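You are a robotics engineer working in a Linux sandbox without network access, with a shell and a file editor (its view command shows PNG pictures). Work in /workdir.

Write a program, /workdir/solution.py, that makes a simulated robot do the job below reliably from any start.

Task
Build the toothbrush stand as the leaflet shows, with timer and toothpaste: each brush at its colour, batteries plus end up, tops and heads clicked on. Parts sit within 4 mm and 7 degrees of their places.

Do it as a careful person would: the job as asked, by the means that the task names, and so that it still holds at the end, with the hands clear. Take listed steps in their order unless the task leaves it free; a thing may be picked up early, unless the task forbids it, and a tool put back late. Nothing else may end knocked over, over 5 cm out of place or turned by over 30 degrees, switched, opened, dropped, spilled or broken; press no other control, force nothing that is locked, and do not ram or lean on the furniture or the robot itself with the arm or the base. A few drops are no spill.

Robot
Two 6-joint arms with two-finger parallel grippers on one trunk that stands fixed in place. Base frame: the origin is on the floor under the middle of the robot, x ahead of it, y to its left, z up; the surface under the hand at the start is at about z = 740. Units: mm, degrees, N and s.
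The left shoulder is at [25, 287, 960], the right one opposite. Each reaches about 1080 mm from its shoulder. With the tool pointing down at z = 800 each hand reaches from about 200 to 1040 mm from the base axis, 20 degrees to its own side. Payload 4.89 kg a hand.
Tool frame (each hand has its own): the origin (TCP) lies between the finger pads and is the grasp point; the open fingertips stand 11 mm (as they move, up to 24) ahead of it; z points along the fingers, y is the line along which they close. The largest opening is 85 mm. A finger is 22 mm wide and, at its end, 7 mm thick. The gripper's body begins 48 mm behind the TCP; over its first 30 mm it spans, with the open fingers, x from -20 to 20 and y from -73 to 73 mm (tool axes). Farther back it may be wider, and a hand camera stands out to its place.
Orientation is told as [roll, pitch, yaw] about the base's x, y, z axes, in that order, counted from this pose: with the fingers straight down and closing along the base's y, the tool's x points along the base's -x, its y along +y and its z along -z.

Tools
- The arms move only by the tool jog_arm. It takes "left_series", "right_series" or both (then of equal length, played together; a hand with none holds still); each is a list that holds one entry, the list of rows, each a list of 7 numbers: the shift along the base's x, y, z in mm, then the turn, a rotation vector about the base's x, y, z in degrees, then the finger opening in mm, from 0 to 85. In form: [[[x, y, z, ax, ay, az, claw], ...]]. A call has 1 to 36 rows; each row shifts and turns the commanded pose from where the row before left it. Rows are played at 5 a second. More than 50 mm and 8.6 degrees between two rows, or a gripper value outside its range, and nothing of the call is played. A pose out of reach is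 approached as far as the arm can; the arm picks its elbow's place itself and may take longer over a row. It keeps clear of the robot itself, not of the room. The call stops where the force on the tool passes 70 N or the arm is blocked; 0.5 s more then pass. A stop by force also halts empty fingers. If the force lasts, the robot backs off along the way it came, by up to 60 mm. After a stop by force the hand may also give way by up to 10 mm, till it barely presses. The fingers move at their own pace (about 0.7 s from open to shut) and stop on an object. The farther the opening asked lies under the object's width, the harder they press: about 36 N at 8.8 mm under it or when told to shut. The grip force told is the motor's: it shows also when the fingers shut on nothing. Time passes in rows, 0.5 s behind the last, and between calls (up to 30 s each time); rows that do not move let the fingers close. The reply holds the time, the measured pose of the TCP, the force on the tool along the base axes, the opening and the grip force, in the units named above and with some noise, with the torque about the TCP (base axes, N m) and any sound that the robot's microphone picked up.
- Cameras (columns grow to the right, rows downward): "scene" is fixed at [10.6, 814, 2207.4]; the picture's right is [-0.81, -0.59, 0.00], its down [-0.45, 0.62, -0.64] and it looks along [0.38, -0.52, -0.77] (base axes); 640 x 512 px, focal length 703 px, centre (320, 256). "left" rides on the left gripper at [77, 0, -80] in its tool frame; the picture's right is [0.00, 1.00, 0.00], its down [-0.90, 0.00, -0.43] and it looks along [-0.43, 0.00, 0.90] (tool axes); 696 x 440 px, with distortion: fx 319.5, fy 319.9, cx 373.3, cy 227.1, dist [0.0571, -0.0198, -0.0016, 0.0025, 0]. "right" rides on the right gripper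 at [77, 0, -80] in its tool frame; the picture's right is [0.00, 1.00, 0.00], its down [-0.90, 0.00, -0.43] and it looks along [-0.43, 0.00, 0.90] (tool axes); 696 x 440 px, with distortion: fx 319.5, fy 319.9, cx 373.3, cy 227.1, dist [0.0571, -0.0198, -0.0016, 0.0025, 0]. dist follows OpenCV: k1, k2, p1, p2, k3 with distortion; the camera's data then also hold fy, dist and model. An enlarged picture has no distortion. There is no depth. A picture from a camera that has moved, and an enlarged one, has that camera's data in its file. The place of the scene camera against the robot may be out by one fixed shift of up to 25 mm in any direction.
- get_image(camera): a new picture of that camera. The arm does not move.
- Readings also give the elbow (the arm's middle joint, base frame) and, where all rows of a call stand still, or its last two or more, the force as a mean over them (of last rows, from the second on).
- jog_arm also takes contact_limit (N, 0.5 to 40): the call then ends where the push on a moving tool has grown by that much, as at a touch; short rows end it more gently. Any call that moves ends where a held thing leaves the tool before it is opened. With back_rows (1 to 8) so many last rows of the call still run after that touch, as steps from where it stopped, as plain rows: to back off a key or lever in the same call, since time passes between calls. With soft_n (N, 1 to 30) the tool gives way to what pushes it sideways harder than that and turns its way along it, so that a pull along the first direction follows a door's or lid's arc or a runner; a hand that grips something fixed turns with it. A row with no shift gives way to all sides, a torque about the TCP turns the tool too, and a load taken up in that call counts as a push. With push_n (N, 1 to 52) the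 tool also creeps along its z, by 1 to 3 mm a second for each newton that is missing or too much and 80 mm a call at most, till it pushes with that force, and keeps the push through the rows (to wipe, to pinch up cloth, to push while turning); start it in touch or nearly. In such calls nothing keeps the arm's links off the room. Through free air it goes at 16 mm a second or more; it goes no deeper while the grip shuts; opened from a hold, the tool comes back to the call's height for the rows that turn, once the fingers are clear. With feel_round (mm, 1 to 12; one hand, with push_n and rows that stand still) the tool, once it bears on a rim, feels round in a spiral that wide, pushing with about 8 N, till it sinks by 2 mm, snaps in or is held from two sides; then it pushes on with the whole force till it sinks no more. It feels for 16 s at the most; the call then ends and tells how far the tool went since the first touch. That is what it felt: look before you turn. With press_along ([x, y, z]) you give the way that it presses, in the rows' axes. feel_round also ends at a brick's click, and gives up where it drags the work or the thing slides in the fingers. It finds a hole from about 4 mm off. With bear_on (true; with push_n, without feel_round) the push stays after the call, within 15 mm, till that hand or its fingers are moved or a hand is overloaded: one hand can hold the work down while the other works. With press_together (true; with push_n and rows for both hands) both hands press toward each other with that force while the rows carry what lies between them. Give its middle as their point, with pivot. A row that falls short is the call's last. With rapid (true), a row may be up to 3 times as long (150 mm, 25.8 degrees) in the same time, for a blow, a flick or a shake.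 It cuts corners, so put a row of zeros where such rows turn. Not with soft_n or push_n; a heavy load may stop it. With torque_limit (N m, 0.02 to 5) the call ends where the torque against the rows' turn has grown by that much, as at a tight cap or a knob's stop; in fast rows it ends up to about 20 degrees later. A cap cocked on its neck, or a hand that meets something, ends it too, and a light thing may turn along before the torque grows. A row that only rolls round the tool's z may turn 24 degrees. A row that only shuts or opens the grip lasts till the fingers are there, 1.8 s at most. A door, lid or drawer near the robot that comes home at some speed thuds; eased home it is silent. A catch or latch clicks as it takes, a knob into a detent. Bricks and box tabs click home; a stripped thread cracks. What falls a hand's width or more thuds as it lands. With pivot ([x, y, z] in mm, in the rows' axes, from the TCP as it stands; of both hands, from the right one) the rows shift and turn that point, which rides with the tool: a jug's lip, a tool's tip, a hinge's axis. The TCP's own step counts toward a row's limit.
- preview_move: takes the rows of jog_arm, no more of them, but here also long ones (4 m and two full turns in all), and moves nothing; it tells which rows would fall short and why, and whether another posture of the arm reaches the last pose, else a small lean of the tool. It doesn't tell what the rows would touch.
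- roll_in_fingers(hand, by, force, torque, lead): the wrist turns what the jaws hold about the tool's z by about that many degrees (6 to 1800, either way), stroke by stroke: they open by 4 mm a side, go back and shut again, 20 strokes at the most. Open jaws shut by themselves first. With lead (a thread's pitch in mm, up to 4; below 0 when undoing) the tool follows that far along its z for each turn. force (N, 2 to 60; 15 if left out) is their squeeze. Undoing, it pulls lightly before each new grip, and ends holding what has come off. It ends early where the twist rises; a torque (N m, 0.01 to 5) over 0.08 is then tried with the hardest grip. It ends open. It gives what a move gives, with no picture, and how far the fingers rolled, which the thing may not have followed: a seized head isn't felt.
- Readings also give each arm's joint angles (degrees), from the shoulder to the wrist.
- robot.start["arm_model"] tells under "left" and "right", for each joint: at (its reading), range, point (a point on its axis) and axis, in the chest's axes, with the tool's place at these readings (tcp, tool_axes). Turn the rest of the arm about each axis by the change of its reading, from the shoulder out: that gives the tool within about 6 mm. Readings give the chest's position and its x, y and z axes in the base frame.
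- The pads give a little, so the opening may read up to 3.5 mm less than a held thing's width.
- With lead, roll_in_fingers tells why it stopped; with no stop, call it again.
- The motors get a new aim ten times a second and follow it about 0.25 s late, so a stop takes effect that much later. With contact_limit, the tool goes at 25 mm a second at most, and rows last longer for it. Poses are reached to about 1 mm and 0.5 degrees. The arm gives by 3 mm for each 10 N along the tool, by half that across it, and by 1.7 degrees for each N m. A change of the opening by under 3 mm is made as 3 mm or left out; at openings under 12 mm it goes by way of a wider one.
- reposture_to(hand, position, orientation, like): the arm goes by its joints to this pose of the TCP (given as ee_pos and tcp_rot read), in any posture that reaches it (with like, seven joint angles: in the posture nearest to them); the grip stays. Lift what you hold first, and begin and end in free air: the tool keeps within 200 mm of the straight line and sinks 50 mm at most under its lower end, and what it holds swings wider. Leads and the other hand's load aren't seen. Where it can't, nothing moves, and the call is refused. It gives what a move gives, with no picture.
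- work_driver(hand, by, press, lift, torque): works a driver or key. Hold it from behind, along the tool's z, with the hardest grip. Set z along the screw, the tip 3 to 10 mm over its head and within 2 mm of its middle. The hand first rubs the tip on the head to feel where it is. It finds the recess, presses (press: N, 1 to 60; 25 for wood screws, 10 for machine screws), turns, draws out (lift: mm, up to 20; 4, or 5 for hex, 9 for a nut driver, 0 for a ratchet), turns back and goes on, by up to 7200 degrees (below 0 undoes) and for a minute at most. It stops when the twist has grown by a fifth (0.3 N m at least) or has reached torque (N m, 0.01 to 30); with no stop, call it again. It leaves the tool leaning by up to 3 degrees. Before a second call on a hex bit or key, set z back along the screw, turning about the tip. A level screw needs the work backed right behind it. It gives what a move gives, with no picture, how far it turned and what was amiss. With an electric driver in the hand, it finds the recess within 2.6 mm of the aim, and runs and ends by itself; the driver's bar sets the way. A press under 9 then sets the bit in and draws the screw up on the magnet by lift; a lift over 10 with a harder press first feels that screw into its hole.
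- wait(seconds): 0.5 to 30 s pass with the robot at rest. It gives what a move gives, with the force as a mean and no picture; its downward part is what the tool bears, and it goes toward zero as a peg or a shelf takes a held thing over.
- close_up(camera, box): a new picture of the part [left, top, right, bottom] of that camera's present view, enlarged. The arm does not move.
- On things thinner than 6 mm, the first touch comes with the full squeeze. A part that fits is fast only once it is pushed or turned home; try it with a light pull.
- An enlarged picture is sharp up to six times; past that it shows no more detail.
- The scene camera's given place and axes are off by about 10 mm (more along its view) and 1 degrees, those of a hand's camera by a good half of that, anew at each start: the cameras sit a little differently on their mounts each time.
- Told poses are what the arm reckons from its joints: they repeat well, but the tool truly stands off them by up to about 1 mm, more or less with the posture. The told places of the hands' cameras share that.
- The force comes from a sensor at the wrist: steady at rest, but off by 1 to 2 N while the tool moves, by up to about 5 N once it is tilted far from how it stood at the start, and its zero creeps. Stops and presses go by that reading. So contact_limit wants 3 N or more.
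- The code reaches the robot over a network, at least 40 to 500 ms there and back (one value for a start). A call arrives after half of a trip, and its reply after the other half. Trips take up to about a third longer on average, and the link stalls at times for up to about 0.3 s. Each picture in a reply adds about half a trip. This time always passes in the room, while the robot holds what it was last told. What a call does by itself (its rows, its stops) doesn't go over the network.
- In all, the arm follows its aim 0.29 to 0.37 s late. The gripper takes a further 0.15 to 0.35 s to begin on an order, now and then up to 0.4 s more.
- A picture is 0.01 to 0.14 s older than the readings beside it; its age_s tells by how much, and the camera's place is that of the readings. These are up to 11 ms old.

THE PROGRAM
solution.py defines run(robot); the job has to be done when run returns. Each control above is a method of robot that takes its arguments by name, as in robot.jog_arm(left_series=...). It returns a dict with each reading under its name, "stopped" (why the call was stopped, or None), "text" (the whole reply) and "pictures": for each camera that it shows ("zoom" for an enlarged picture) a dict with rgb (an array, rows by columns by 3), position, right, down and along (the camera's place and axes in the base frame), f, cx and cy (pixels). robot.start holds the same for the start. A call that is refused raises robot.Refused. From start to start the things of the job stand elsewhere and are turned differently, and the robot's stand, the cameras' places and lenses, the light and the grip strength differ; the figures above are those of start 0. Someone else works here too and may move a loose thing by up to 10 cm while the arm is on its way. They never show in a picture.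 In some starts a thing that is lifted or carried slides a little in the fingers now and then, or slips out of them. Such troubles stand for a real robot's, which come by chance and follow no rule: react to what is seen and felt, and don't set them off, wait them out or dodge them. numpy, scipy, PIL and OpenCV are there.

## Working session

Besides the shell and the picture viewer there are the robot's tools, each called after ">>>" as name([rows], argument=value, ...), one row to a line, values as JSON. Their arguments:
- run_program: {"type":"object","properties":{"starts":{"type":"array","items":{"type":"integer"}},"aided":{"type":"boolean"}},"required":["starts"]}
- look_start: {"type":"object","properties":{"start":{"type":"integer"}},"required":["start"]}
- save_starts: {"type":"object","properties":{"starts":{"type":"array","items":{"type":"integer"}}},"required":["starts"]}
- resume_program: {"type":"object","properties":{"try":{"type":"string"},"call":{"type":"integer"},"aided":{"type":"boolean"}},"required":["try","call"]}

Start 0 reads:
clock: 0.0
left_ee_pos: [538.3, 155.7, 987.1]
left_tcp_rot: [0.0, 0.0, 0.0]
left_force: [0.0, 0.0, 0.0]
left_ft_torque: [0.0, 0.0, 0.0]
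left_opening: 85.1
left_gripper_force: 0.1
left_joint angles: [14.7, 9.2, 0.0, 103.4, 112.6, 90.0, 14.7]
left_elbow: [124.1, 396.0, 1379.9]
right_ee_pos: [673.7, -417.3, 1076.6]
right_tcp_rot: [0.0, 0.0, 0.0]
right_force: [0.0, 0.0, 0.0]
right_ft_torque: [0.0, 0.0, 0.0]
right_opening: 85.1
right_gripper_force: 0.1
right_joint angles: [-12.4, 15.1, 0.0, 82.5, 97.6, 90.0, -12.4]
right_elbow: [169.0, -437.0, 1370.1]
chest position: [-0.1, -0.2, 960.0]
chest axes: [[1.0, 0.0, 0.0], [0.0, 1.0, 0.0], [0.0, 0.0, 1.0]]
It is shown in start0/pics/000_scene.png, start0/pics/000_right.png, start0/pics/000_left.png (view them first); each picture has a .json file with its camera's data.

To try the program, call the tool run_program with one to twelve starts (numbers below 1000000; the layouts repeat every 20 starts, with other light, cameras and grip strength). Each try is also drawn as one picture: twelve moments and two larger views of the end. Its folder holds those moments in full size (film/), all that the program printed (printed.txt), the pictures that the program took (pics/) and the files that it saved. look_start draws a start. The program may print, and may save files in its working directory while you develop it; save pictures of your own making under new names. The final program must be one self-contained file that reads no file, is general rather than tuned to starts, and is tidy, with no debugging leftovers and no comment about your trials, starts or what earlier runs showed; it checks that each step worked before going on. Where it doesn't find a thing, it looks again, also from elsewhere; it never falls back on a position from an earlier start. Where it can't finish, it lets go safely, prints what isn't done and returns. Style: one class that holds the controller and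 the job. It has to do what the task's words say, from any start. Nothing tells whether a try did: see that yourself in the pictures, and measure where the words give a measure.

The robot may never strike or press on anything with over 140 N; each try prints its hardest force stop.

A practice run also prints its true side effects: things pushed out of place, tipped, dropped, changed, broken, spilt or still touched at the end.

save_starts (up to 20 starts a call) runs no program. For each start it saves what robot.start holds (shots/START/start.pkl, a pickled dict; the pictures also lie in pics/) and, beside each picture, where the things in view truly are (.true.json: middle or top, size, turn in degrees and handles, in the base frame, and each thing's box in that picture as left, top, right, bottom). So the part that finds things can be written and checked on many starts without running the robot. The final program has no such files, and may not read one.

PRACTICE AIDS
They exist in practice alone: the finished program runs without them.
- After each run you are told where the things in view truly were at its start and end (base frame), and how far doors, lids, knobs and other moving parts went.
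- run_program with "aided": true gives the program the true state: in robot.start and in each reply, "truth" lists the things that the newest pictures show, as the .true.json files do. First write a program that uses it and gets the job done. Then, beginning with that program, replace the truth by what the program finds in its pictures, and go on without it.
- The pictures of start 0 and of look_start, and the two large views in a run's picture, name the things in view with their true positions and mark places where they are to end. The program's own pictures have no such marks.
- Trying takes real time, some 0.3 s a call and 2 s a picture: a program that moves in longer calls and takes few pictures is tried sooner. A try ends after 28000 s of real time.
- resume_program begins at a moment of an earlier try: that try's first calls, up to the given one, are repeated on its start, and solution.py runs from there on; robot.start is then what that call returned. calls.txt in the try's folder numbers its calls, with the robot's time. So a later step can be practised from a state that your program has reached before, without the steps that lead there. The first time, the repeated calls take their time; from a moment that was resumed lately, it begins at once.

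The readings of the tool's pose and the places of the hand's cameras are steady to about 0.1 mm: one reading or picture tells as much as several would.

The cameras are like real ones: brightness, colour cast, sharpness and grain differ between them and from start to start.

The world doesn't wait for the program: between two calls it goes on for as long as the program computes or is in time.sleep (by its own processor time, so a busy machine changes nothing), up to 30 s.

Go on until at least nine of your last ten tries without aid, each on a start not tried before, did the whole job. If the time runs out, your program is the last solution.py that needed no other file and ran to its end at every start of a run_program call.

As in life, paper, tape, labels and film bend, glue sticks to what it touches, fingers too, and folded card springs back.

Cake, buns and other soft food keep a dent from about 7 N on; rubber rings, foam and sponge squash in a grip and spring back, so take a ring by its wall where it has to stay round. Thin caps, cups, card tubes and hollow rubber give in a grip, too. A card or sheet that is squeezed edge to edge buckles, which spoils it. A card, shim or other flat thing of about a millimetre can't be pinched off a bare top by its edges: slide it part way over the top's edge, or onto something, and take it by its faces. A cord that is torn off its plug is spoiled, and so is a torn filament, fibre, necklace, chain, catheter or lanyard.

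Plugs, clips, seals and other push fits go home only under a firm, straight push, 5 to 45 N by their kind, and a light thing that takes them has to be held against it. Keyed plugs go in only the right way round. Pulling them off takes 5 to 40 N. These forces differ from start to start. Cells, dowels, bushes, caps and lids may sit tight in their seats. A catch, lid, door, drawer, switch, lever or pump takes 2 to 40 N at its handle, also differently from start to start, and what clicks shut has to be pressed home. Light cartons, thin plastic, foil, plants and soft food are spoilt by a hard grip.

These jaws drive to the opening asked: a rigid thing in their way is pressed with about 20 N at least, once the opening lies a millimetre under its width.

```bash
cd /workdir; ls -laR . | head -60; cat start0/pics/*.json; nproc; free -g; python3 -V; python3 -c "import cv2, scipy, numpy; print(cv2.__version__, scipy.__version__, numpy.__version__)"
```

```text
.:
total 16
drwxr-xr-x  4 agent agent 4096 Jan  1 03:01 .
drwxr-xr-x 22 root  root  4096 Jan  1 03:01 ..
drwxr-xr-x  2 agent agent 4096 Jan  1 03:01 pics
drwxr-xr-x  3 agent agent 4096 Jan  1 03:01 start0

./pics:
total 8
drwxr-xr-x 2 agent agent 4096 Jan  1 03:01 .
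drwxr-xr-x 4 agent agent 4096 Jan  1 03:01 ..

./start0:
total 12
drwxr-xr-x 3 agent agent 4096 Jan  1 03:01 .
drwxr-xr-x 4 agent agent 4096 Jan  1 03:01 ..
drwxr-xr-x 2 agent agent 4096 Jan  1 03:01 pics

./start0/pics:
total 1296
drwxr-xr-x 2 agent agent   4096 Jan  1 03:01 .
drwxr-xr-x 3 agent agent   4096 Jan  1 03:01 ..
-rw-r--r-- 1 agent agent    272 Jan  1  1970 000_left.json
-rw-r--r-- 1 agent agent 429930 Jan  1  1970 000_left.png
-rw-r--r-- 1 agent agent    269 Jan  1  1970 000_right.json
-rw-r--r-- 1 agent agent 337984 Jan  1  1970 000_right.png
-rw-r--r-- 1 agent agent    196 Jan  1  1970 000_scene.json
-rw-r--r-- 1 agent agent 533171 Jan  1  1970 000_scene.png
{"position": [461.8, 154.7, 1066.1], "right": [0.0005, 1.0, 0.0006], "down": [0.9024, -0.0007, 0.4308], "along": [0.4308, 0.0003, -0.9024], "f": 319.5, "cx": 373.3, "cy": 227.1, "fy": 319.9, "dist": [0.0571, -0.0198, -0.0016, 0.0025, 0], "model": "radial", "age_s": 0.037}{"position": [597.1, -416.5, 1155.1], "right": [0.0004, 1.0, 0.0007], "down": [0.9028, -0.0007, 0.43], "along": [0.43, 0.0005, -0.9028], "f": 319.5, "cx": 373.3, "cy": 227.1, "fy": 319.9, "dist": [0.0571, -0.0198, -0.0016, 0.0025, 0], "model": "radial", "age_s": 0.048}{"position": [10.6, 814.0, 2207.4], "right": [-0.8079, -0.5893, 0.0], "down": [-0.4517, 0.6193, -0.6422], "along": [0.3785, -0.5189, -0.7665], "f": 703.4, "cx": 320.0, "cy": 256.0, "age_s": 0.092}2
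               total        used        free      shared  buff/cache   available
Mem:               3           0           3           0           0           3
Swap:              0           0           0
Python 3.13.15
4.12.0 1.16.1 2.3.5
```

View /workdir/start0/pics/000_scene.png

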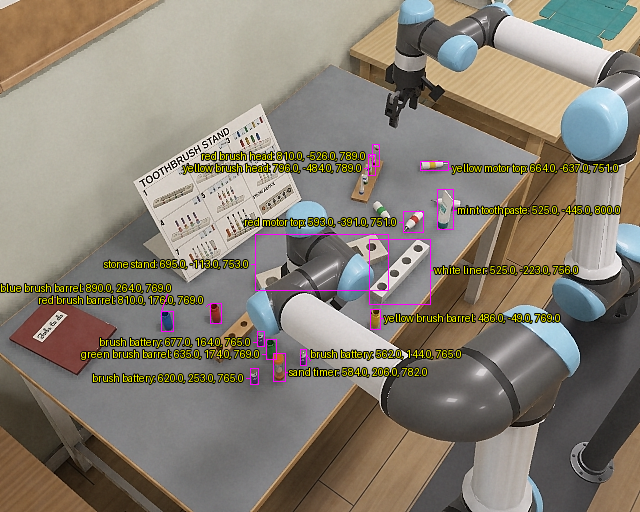

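View /workdir/start0/pics/000_right.png

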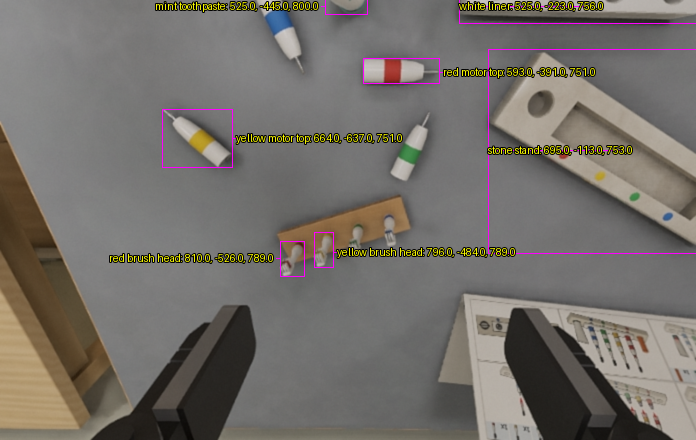

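View /workdir/start0/pics/000_left.png

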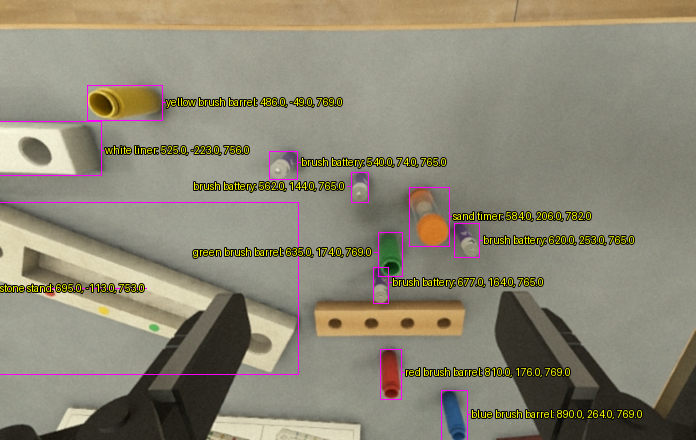

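>>> save_starts(starts=[0,1,2,3,4,5,6,7,8,9,10,11,12,13,14,15,16,17,18,19])

```text
shots/0: start.pkl, pics/000_scene.true.json, pics/000_right.true.json, pics/000_left.true.json
shots/1: start.pkl, pics/000_scene.true.json, pics/000_right.true.json, pics/000_left.true.json
shots/2: start.pkl, pics/000_scene.true.json, pics/000_right.true.json, pics/000_left.true.json
shots/3: start.pkl, pics/000_scene.true.json, pics/000_right.true.json, pics/000_left.true.json
shots/4: start.pkl, pics/000_scene.true.json, pics/000_right.true.json, pics/000_left.true.json
shots/5: start.pkl, pics/000_scene.true.json, pics/000_right.true.json, pics/000_left.true.json
shots/6: start.pkl, pics/000_scene.true.json, pics/000_right.true.json, pics/000_left.true.json
shots/7: start.pkl, pics/000_scene.true.json, pics/000_right.true.json, pics/000_left.true.json
shots/8: start.pkl, pics/000_scene.true.json, pics/000_right.true.json, pics/000_left.true.json
shots/9: start.pkl, pics/000_scene.true.json, pics/000_right.true.json, pics/000_left.true.json
shots/10: start.pkl, pics/000_scene.true.json, pics/000_right.true.json, pics/000_left.true.json
shots/11: start.pkl, pics/000_scene.true.json, pics/000_right.true.json, pics/000_left.true.json
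shots/12: start.pkl, pics/000_scene.true.json, pics/000_right.true.json, pics/000_left.true.json
shots/13: start.pkl, pics/000_scene.true.json, pics/000_right.true.json, pics/000_left.true.json
shots/14: start.pkl, pics/000_scene.true.json, pics/000_right.true.json, pics/000_left.true.json
shots/15: start.pkl, pics/000_scene.true.json, pics/000_right.true.json, pics/000_left.true.json
shots/16: start.pkl, pics/000_scene.true.json, pics/000_right.true.json, pics/000_left.true.json
shots/17: start.pkl, pics/000_scene.true.json, pics/000_right.true.json, pics/000_left.true.json
shots/18: start.pkl, pics/000_scene.true.json, pics/000_right.true.json, pics/000_left.true.json
shots/19: start.pkl, pics/000_scene.true.json, pics/000_right.true.json, pics/000_left.true.json
```

```bash
cd /workdir; ls -R shots | head -40; cat shots/0/pics/*scene*.true.json | python3 -m json.tool | head -300
```

```text
shots:
0
1
10
11
12
13
14
15
16
17
18
19
2
3
4
5
6
7
8
9

shots/0:
pics
start.pkl

shots/0/pics:
000_left.json
000_left.png
000_left.true.json
000_right.json
000_right.png
000_right.true.json
000_scene.json
000_scene.png
000_scene.true.json

shots/1:
pics
start.pkl
{
    "time_s": 0.0,
    "things": [
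        {
            "name": "stone stand",
            "centre": [
                695.0,
                -113.0,
                753.0
            ],
            "size": [
                350.0,
                80.0,
                26.0
            ],
            "yaw": 62.0,
            "tilt": 0,
            "foot_top_z": [
                740.0,
                766.0
            ],
            "box": [
                255,
                234,
                388,
                290
            ]
        },
        {
            "name": "white liner",
            "centre": [
                525.0,
                -223.0,
                756.0
            ],
            "size": [
                220.0,
                40.0,
                32.0
            ],
            "yaw": -92.0,
            "tilt": 0,
            "foot_top_z": [
                740.0,
                772.0
            ],
            "box": [
                369,
                239,
                430,
                304
            ]
        },
        {
            "name": "red brush barrel",
            "centre": [
                810.0,
                176.0,
                769.0
            ],
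            "size": [
                23.0,
                23.0,
                58.0
            ],
            "yaw": 23.0,
            "tilt": 0,
            "foot_top_z": [
                740.0,
                798.0
            ],
            "box": [
                210,
                303,
                221,
                323
            ]
        },
        {
            "name": "brush battery",
            "centre": [
                562.0,
                144.0,
                765.0
            ],
            "size": [
                14.0,
                14.0,
                50.0
            ],
            "yaw": -78.0,
            "tilt": 0,
            "foot_top_z": [
                740.0,
                790.0
            ],
            "box": [
                300,
                349,
                306,
                365
            ]
        },
        {
            "name": "yellow brush barrel",
            "centre": [
                486.0,
                -49.0,
                769.0
            ],
            "size": [
                23.0,
                23.0,
                58.0
            ],
            "yaw": 40.0,
            "tilt": 0,
            "foot_top_z": [
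                740.0,
                798.0
            ],
            "box": [
                370,
                309,
                380,
                329
            ]
        },
        {
            "name": "brush battery",
            "centre": [
                540.0,
                74.0,
                765.0
            ],
            "size": [
                14.0,
                14.0,
                50.0
            ],
            "yaw": -106.0,
            "tilt": 0,
            "foot_top_z": [
                740.0,
                790.0
            ]
        },
        {
            "name": "green brush barrel",
            "centre": [
                635.0,
                174.0,
                769.0
            ],
            "size": [
                23.0,
                23.0,
                58.0
            ],
            "yaw": -92.0,
            "tilt": 0,
            "foot_top_z": [
                740.0,
                798.0
            ],
            "box": [
                266,
                339,
                276,
                359
            ]
        },
        {
            "name": "brush battery",
            "centre": [
                677.0,
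                164.0,
                765.0
            ],
            "size": [
                14.0,
                14.0,
                50.0
            ],
            "yaw": -66.0,
            "tilt": 0,
            "foot_top_z": [
                740.0,
                790.0
            ],
            "box": [
                257,
                331,
                264,
                346
            ]
        },
        {
            "name": "blue brush barrel",
            "centre": [
                890.0,
                264.0,
                769.0
            ],
            "size": [
                23.0,
                23.0,
                58.0
            ],
            "yaw": -35.0,
            "tilt": 0,
            "foot_top_z": [
                740.0,
                798.0
            ],
            "box": [
                161,
                311,
                173,
                331
            ]
        },
        {
            "name": "brush battery",
            "centre": [
                620.0,
                253.0,
                765.0
            ],
            "size": [
                14.0,
                14.0,
                50.0
            ],
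            "yaw": -13.0,
            "tilt": 0,
            "foot_top_z": [
                740.0,
                790.0
            ],
            "box": [
                250,
                368,
                258,
                384
            ]
        },
        {
            "name": "sand timer",
            "centre": [
                584.0,
                206.0,
                782.0
            ],
            "size": [
                25.0,
                25.0,
                85.0
            ],
            "yaw": -143.0,
            "tilt": 0,
            "foot_top_z": [
                740.0,
                825.0
            ],
            "box": [
                273,
                353,
                285,
                381
            ]
        },
        {
            "name": "mint toothpaste",
            "centre": [
                525.0,
                -445.0,
                800.0
            ],
            "size": [
                48.0,
                32.0,
                120.0
            ],
            "yaw": 151.0,
            "tilt": 0,
            "foot_top_z": [
                740.0,
                860.0
            ],
            "box": [
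                437,
                189,
                453,
                229
            ]
        },
        {
            "name": "red motor top",
            "centre": [
```

```bash
cd /workdir; cat > show_truth.py <<'E'
import json,sys,glob
for s in sys.argv[1:]:
    print('---',s)
    seen={}
    for c in ('scene','left','right'):
        d=json.load(open(f'shots/{s}/pics/000_{c}.true.json'))
        for k in d:
            if k not in('things','time_s'): print(k,d[k])
        for t in d['things']:
            key=(t['name'],tuple(t.get('centre',[])))
            if key in seen: continue
            seen[key]=1
            print({k:v for k,v in t.items() if k!='box'})
E
python3 show_truth.py 0 1; python3 -c "
import pickle
d=pickle.load(open('shots/0/start.pkl','rb'))
for k,v in d.items():
    if k!='pictures': print(k,v)
print({k:{a:(b if a!='rgb' else b.shape) for a,b in v.items()} for k,v in d['pictures'].items()})
"
```

```text
--- 0
{'name': 'stone stand', 'centre': [695.0, -113.0, 753.0], 'size': [350.0, 80.0, 26.0], 'yaw': 62.0, 'tilt': 0, 'foot_top_z': [740.0, 766.0]}
{'name': 'white liner', 'centre': [525.0, -223.0, 756.0], 'size': [220.0, 40.0, 32.0], 'yaw': -92.0, 'tilt': 0, 'foot_top_z': [740.0, 772.0]}
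{'name': 'red brush barrel', 'centre': [810.0, 176.0, 769.0], 'size': [23.0, 23.0, 58.0], 'yaw': 23.0, 'tilt': 0, 'foot_top_z': [740.0, 798.0]}
{'name': 'brush battery', 'centre': [562.0, 144.0, 765.0], 'size': [14.0, 14.0, 50.0], 'yaw': -78.0, 'tilt': 0, 'foot_top_z': [740.0, 790.0]}
{'name': 'yellow brush barrel', 'centre': [486.0, -49.0, 769.0], 'size': [23.0, 23.0, 58.0], 'yaw': 40.0, 'tilt': 0, 'foot_top_z': [740.0, 798.0]}
{'name': 'brush battery', 'centre': [540.0, 74.0, 765.0], 'size': [14.0, 14.0, 50.0], 'yaw': -106.0, 'tilt': 0, 'foot_top_z': [740.0, 790.0]}
{'name': 'green brush barrel', 'centre': [635.0, 174.0, 769.0], 'size': [23.0, 23.0, 58.0], 'yaw': -92.0, 'tilt': 0, 'foot_top_z': [740.0, 798.0]}
{'name': 'brush battery', 'centre': [677.0, 164.0, 765.0], 'size': [14.0, 14.0, 50.0], 'yaw': -66.0, 'tilt': 0, 'foot_top_z': [740.0, 790.0]}
{'name': 'blue brush barrel', 'centre': [890.0, 264.0, 769.0], 'size': [23.0, 23.0, 58.0], 'yaw': -35.0, 'tilt': 0, 'foot_top_z': [740.0, 798.0]}
{'name': 'brush battery', 'centre': [620.0, 253.0, 765.0], 'size': [14.0, 14.0, 50.0], 'yaw': -13.0, 'tilt': 0, 'foot_top_z': [740.0, 790.0]}
{'name': 'sand timer', 'centre': [584.0, 206.0, 782.0], 'size': [25.0, 25.0, 85.0], 'yaw': -143.0, 'tilt': 0, 'foot_top_z': [740.0, 825.0]}
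{'name': 'mint toothpaste', 'centre': [525.0, -445.0, 800.0], 'size': [48.0, 32.0, 120.0], 'yaw': 151.0, 'tilt': 0, 'foot_top_z': [740.0, 860.0]}
{'name': 'red motor top', 'centre': [593.0, -391.0, 751.0], 'size': [23.0, 23.0, 83.0], 'yaw': 89.0, 'tilt': 91, 'foot_top_z': [739.0, 763.0]}
{'name': 'red brush head', 'centre': [810.0, -526.0, 789.0], 'size': [13.0, 18.0, 74.0], 'yaw': -71.0, 'tilt': 0, 'foot_top_z': [752.0, 826.0]}
{'name': 'yellow motor top', 'centre': [664.0, -637.0, 751.0], 'size': [23.0, 23.0, 83.0], 'yaw': -134.0, 'tilt': 91, 'foot_top_z': [739.0, 763.0]}
{'name': 'yellow brush head', 'centre': [796.0, -484.0, 789.0], 'size': [13.0, 18.0, 74.0], 'yaw': -71.0, 'tilt': 0, 'foot_top_z': [752.0, 826.0]}
--- 1
{'name': 'stone stand', 'centre': [560.0, -17.0, 753.0], 'size': [350.0, 80.0, 26.0], 'yaw': -88.0, 'tilt': 0, 'foot_top_z': [740.0, 766.0]}
{'name': 'white liner', 'centre': [398.0, 19.0, 756.0], 'size': [220.0, 40.0, 32.0], 'yaw': 94.0, 'tilt': 0, 'foot_top_z': [740.0, 772.0]}
{'name': 'red brush barrel', 'centre': [401.0, 317.0, 769.0], 'size': [23.0, 23.0, 58.0], 'yaw': 169.0, 'tilt': 0, 'foot_top_z': [740.0, 798.0]}
{'name': 'brush battery', 'centre': [542.0, 219.0, 765.0], 'size': [14.0, 14.0, 50.0], 'yaw': -115.0, 'tilt': 0, 'foot_top_z': [740.0, 790.0]}
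{'name': 'yellow brush barrel', 'centre': [443.0, 234.0, 769.0], 'size': [23.0, 23.0, 58.0], 'yaw': 6.0, 'tilt': 0, 'foot_top_z': [740.0, 798.0]}
{'name': 'brush battery', 'centre': [372.0, 177.0, 765.0], 'size': [14.0, 14.0, 50.0], 'yaw': 178.0, 'tilt': 0, 'foot_top_z': [740.0, 790.0]}
{'name': 'green brush barrel', 'centre': [640.0, 56.0, 769.0], 'size': [23.0, 23.0, 58.0], 'yaw': -134.0, 'tilt': 0, 'foot_top_z': [740.0, 798.0]}
{'name': 'brush battery', 'centre': [393.0, 254.0, 765.0], 'size': [14.0, 14.0, 50.0], 'yaw': 44.0, 'tilt': 0, 'foot_top_z': [740.0, 790.0]}
{'name': 'blue brush barrel', 'centre': [466.0, 14.0, 769.0], 'size': [23.0, 23.0, 58.0], 'yaw': 156.0, 'tilt': 0, 'foot_top_z': [740.0, 798.0]}
{'name': 'brush battery', 'centre': [630.0, 480.0, 765.0], 'size': [14.0, 14.0, 50.0], 'yaw': -24.0, 'tilt': 0, 'foot_top_z': [740.0, 790.0]}
{'name': 'sand timer', 'centre': [433.0, 185.0, 782.0], 'size': [25.0, 25.0, 85.0], 'yaw': 127.0, 'tilt': 0, 'foot_top_z': [740.0, 825.0]}
{'name': 'mint toothpaste', 'centre': [401.0, -226.0, 800.0], 'size': [48.0, 32.0, 120.0], 'yaw': 162.0, 'tilt': 0, 'foot_top_z': [740.0, 860.0]}
{'name': 'red motor top', 'centre': [446.0, -312.0, 751.0], 'size': [23.0, 23.0, 83.0], 'yaw': -111.0, 'tilt': 91, 'foot_top_z': [739.0, 763.0]}
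{'name': 'red brush head', 'centre': [648.0, -408.0, 789.0], 'size': [13.0, 18.0, 74.0], 'yaw': -88.0, 'tilt': 0, 'foot_top_z': [752.0, 826.0]}
{'name': 'yellow motor top', 'centre': [465.0, -551.0, 751.0], 'size': [23.0, 23.0, 83.0], 'yaw': 152.0, 'tilt': 91, 'foot_top_z': [739.0, 763.0]}
{'name': 'yellow brush head', 'centre': [646.0, -365.0, 789.0], 'size': [13.0, 18.0, 74.0], 'yaw': -88.0, 'tilt': 0, 'foot_top_z': [752.0, 826.0]}
stopped None
text clock: 0.0
left_ee_pos: [538.3, 155.7, 987.1]
left_tcp_rot: [0.0, 0.0, 0.0]
left_force: [0.0, 0.0, 0.0]
left_ft_torque: [0.0, 0.0, 0.0]
left_opening: 85.1
left_gripper_force: 0.1
left_joint angles: [14.7, 9.2, 0.0, 103.4, 112.6, 90.0, 14.7]
left_elbow: [124.1, 396.0, 1379.9]
right_ee_pos: [673.7, -417.3, 1076.6]
right_tcp_rot: [0.0, 0.0, 0.0]
right_force: [0.0, 0.0, 0.0]
right_ft_torque: [0.0, 0.0, 0.0]
right_opening: 85.1
right_gripper_force: 0.1
right_joint angles: [-12.4, 15.1, 0.0, 82.5, 97.6, 90.0, -12.4]
right_elbow: [169.0, -437.0, 1370.1]
chest position: [-0.1, -0.2, 960.0]
chest axes: [[1.0, 0.0, 0.0], [0.0, 1.0, 0.0], [0.0, 0.0, 1.0]]
clock 0.0
left_ee_pos [538.3, 155.7, 987.1]
left_tcp_rot [0.0, 0.0, 0.0]
left_force [0.0, 0.0, 0.0]
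left_ft_torque [0.0, 0.0, 0.0]
left_opening 85.1
left_gripper_force 0.1
left_joint angles [14.7, 9.2, 0.0, 103.4, 112.6, 90.0, 14.7]
left_elbow [124.1, 396.0, 1379.9]
right_ee_pos [673.7, -417.3, 1076.6]
right_tcp_rot [0.0, 0.0, 0.0]
right_force [0.0, 0.0, 0.0]
right_ft_torque [0.0, 0.0, 0.0]
right_opening 85.1
right_gripper_force 0.1
right_joint angles [-12.4, 15.1, 0.0, 82.5, 97.6, 90.0, -12.4]
right_elbow [169.0, -437.0, 1370.1]
chest position [-0.1, -0.2, 960.0]
chest axes [[1.0, 0.0, 0.0], [0.0, 1.0, 0.0], [0.0, 0.0, 1.0]]
arm_model {'left': {'at': [14.72, 9.18, 0.0, 103.39, 112.6, 90.01, 14.71], 'range': [[-170.0, 170.0], [-95.0, 112.0], [0.0, 0.0], [2.0, 164.0], [-66.0, 273.0], [-170.0, 170.0], [-175.0, 175.0]], 'point': [[60.0, 420.0, 0.0], [24.9, 286.5, 0.0], [24.9, 286.5, 0.0], [123.8, 396.0, 419.6], [473.9, 304.0, 269.1], [441.6, 181.2, 269.1], [538.4, 155.8, 169.2]], 'axis': [[0.0, 0.0, -1.0], [0.254, 0.9672, 0.0], [0.0, 0.0, 0.0], [0.254, 0.9672, 0.0], [-0.254, -0.9672, 0.0], [0.9672, -0.254, 0.0006], [-0.0006, 0.0, 1.0]], 'slides': [False, False, False, False, False, False, False], 'tcp': [538.5, 155.8, 27.1], 'tool_axes': [[-1.0, 0.0001, -0.0006], [0.0001, 1.0, 0.0], [0.0006, 0.0, -1.0]]}, 'right': {'at': [-12.37, 15.07, 0.0, 82.52, 97.57, 89.99, -12.37], 'range': [[-170.0, 170.0], [-95.0, 112.0], [0.0, 0.0], [2.0, 164.0], [-66.0, 273.0], [-170.0, 170.0], [-175.0, 175.0]], 'point': [[60.0, -420.0, 0.0], [89.6, -285.2, 0.0], [89.6, -285.2, 0.0], [169.4, -436.8, 410.4], [549.0, -520.1, 358.6], [576.2, -396.1, 358.6], [673.8, -417.5, 258.6]], 'axis': [[0.0, 0.0, 1.0], [0.2143, 0.9768, 0.0], [0.0, 0.0, 0.0], [0.2143, 0.9768, 0.0], [-0.2143, -0.9768, 0.0], [-0.9768, 0.2143, 0.0003], [-0.0003, 0.0003, -1.0]], 'slides': [False, False, False, False, False, False,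 False], 'tcp': [673.8, -417.4, 116.5], 'tool_axes': [[-1.0, 0.0002, 0.0003], [0.0002, 1.0, 0.0003], [-0.0003, 0.0003, -1.0]]}}
{'scene': {'position': array([  10.6,  814. , 2207.4]), 'right': array([-0.8079, -0.5893,  0.    ]), 'down': array([-0.4517,  0.6193, -0.6422]), 'along': array([ 0.3785, -0.5189, -0.7665]), 'f': 703.4, 'cx': 320.0, 'cy': 256.0, 'age_s': 0.092, 'rgb': (512, 640, 3)}, 'right': {'position': array([ 597.1, -416.5, 1155.1]), 'right': array([4.e-04, 1.e+00, 7.e-04]), 'down': array([ 9.028e-01, -7.000e-04,  4.300e-01]), 'along': array([ 4.300e-01,  5.000e-04, -9.028e-01]), 'f': 319.5, 'cx': 373.3, 'cy': 227.1, 'fy': 319.9, 'dist': array([ 0.0571, -0.0198, -0.0016,  0.0025,  0.    ]), 'model': 'radial', 'age_s': 0.048, 'rgb': (440, 696, 3)}, 'left': {'position': array([ 461.8,  154.7, 1066.1]), 'right': array([5.e-04, 1.e+00, 6.e-04]), 'down': array([ 9.024e-01, -7.000e-04,  4.308e-01]), 'along': array([ 4.308e-01,  3.000e-04, -9.024e-01]), 'f': 319.5, 'cx': 373.3, 'cy': 227.1, 'fy': 319.9, 'dist': array([ 0.0571, -0.0198, -0.0016,  0.0025,  0.    ]), 'model': 'radial', 'age_s': 0.037, 'rgb': (440, 696, 3)}}
```

```bash
cd /workdir; python3 -c "
import cv2,numpy as np
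for k in range(0,20,4):
    ims=[cv2.imread(f'shots/{s}/pics/000_scene.png') for s in range(k,k+4)]
    cv2.imwrite(f'pics/m{k}.png',np.vstack([np.hstack(ims[:2]),np.hstack(ims[2:])]))
"
```

```text
(no output)
```

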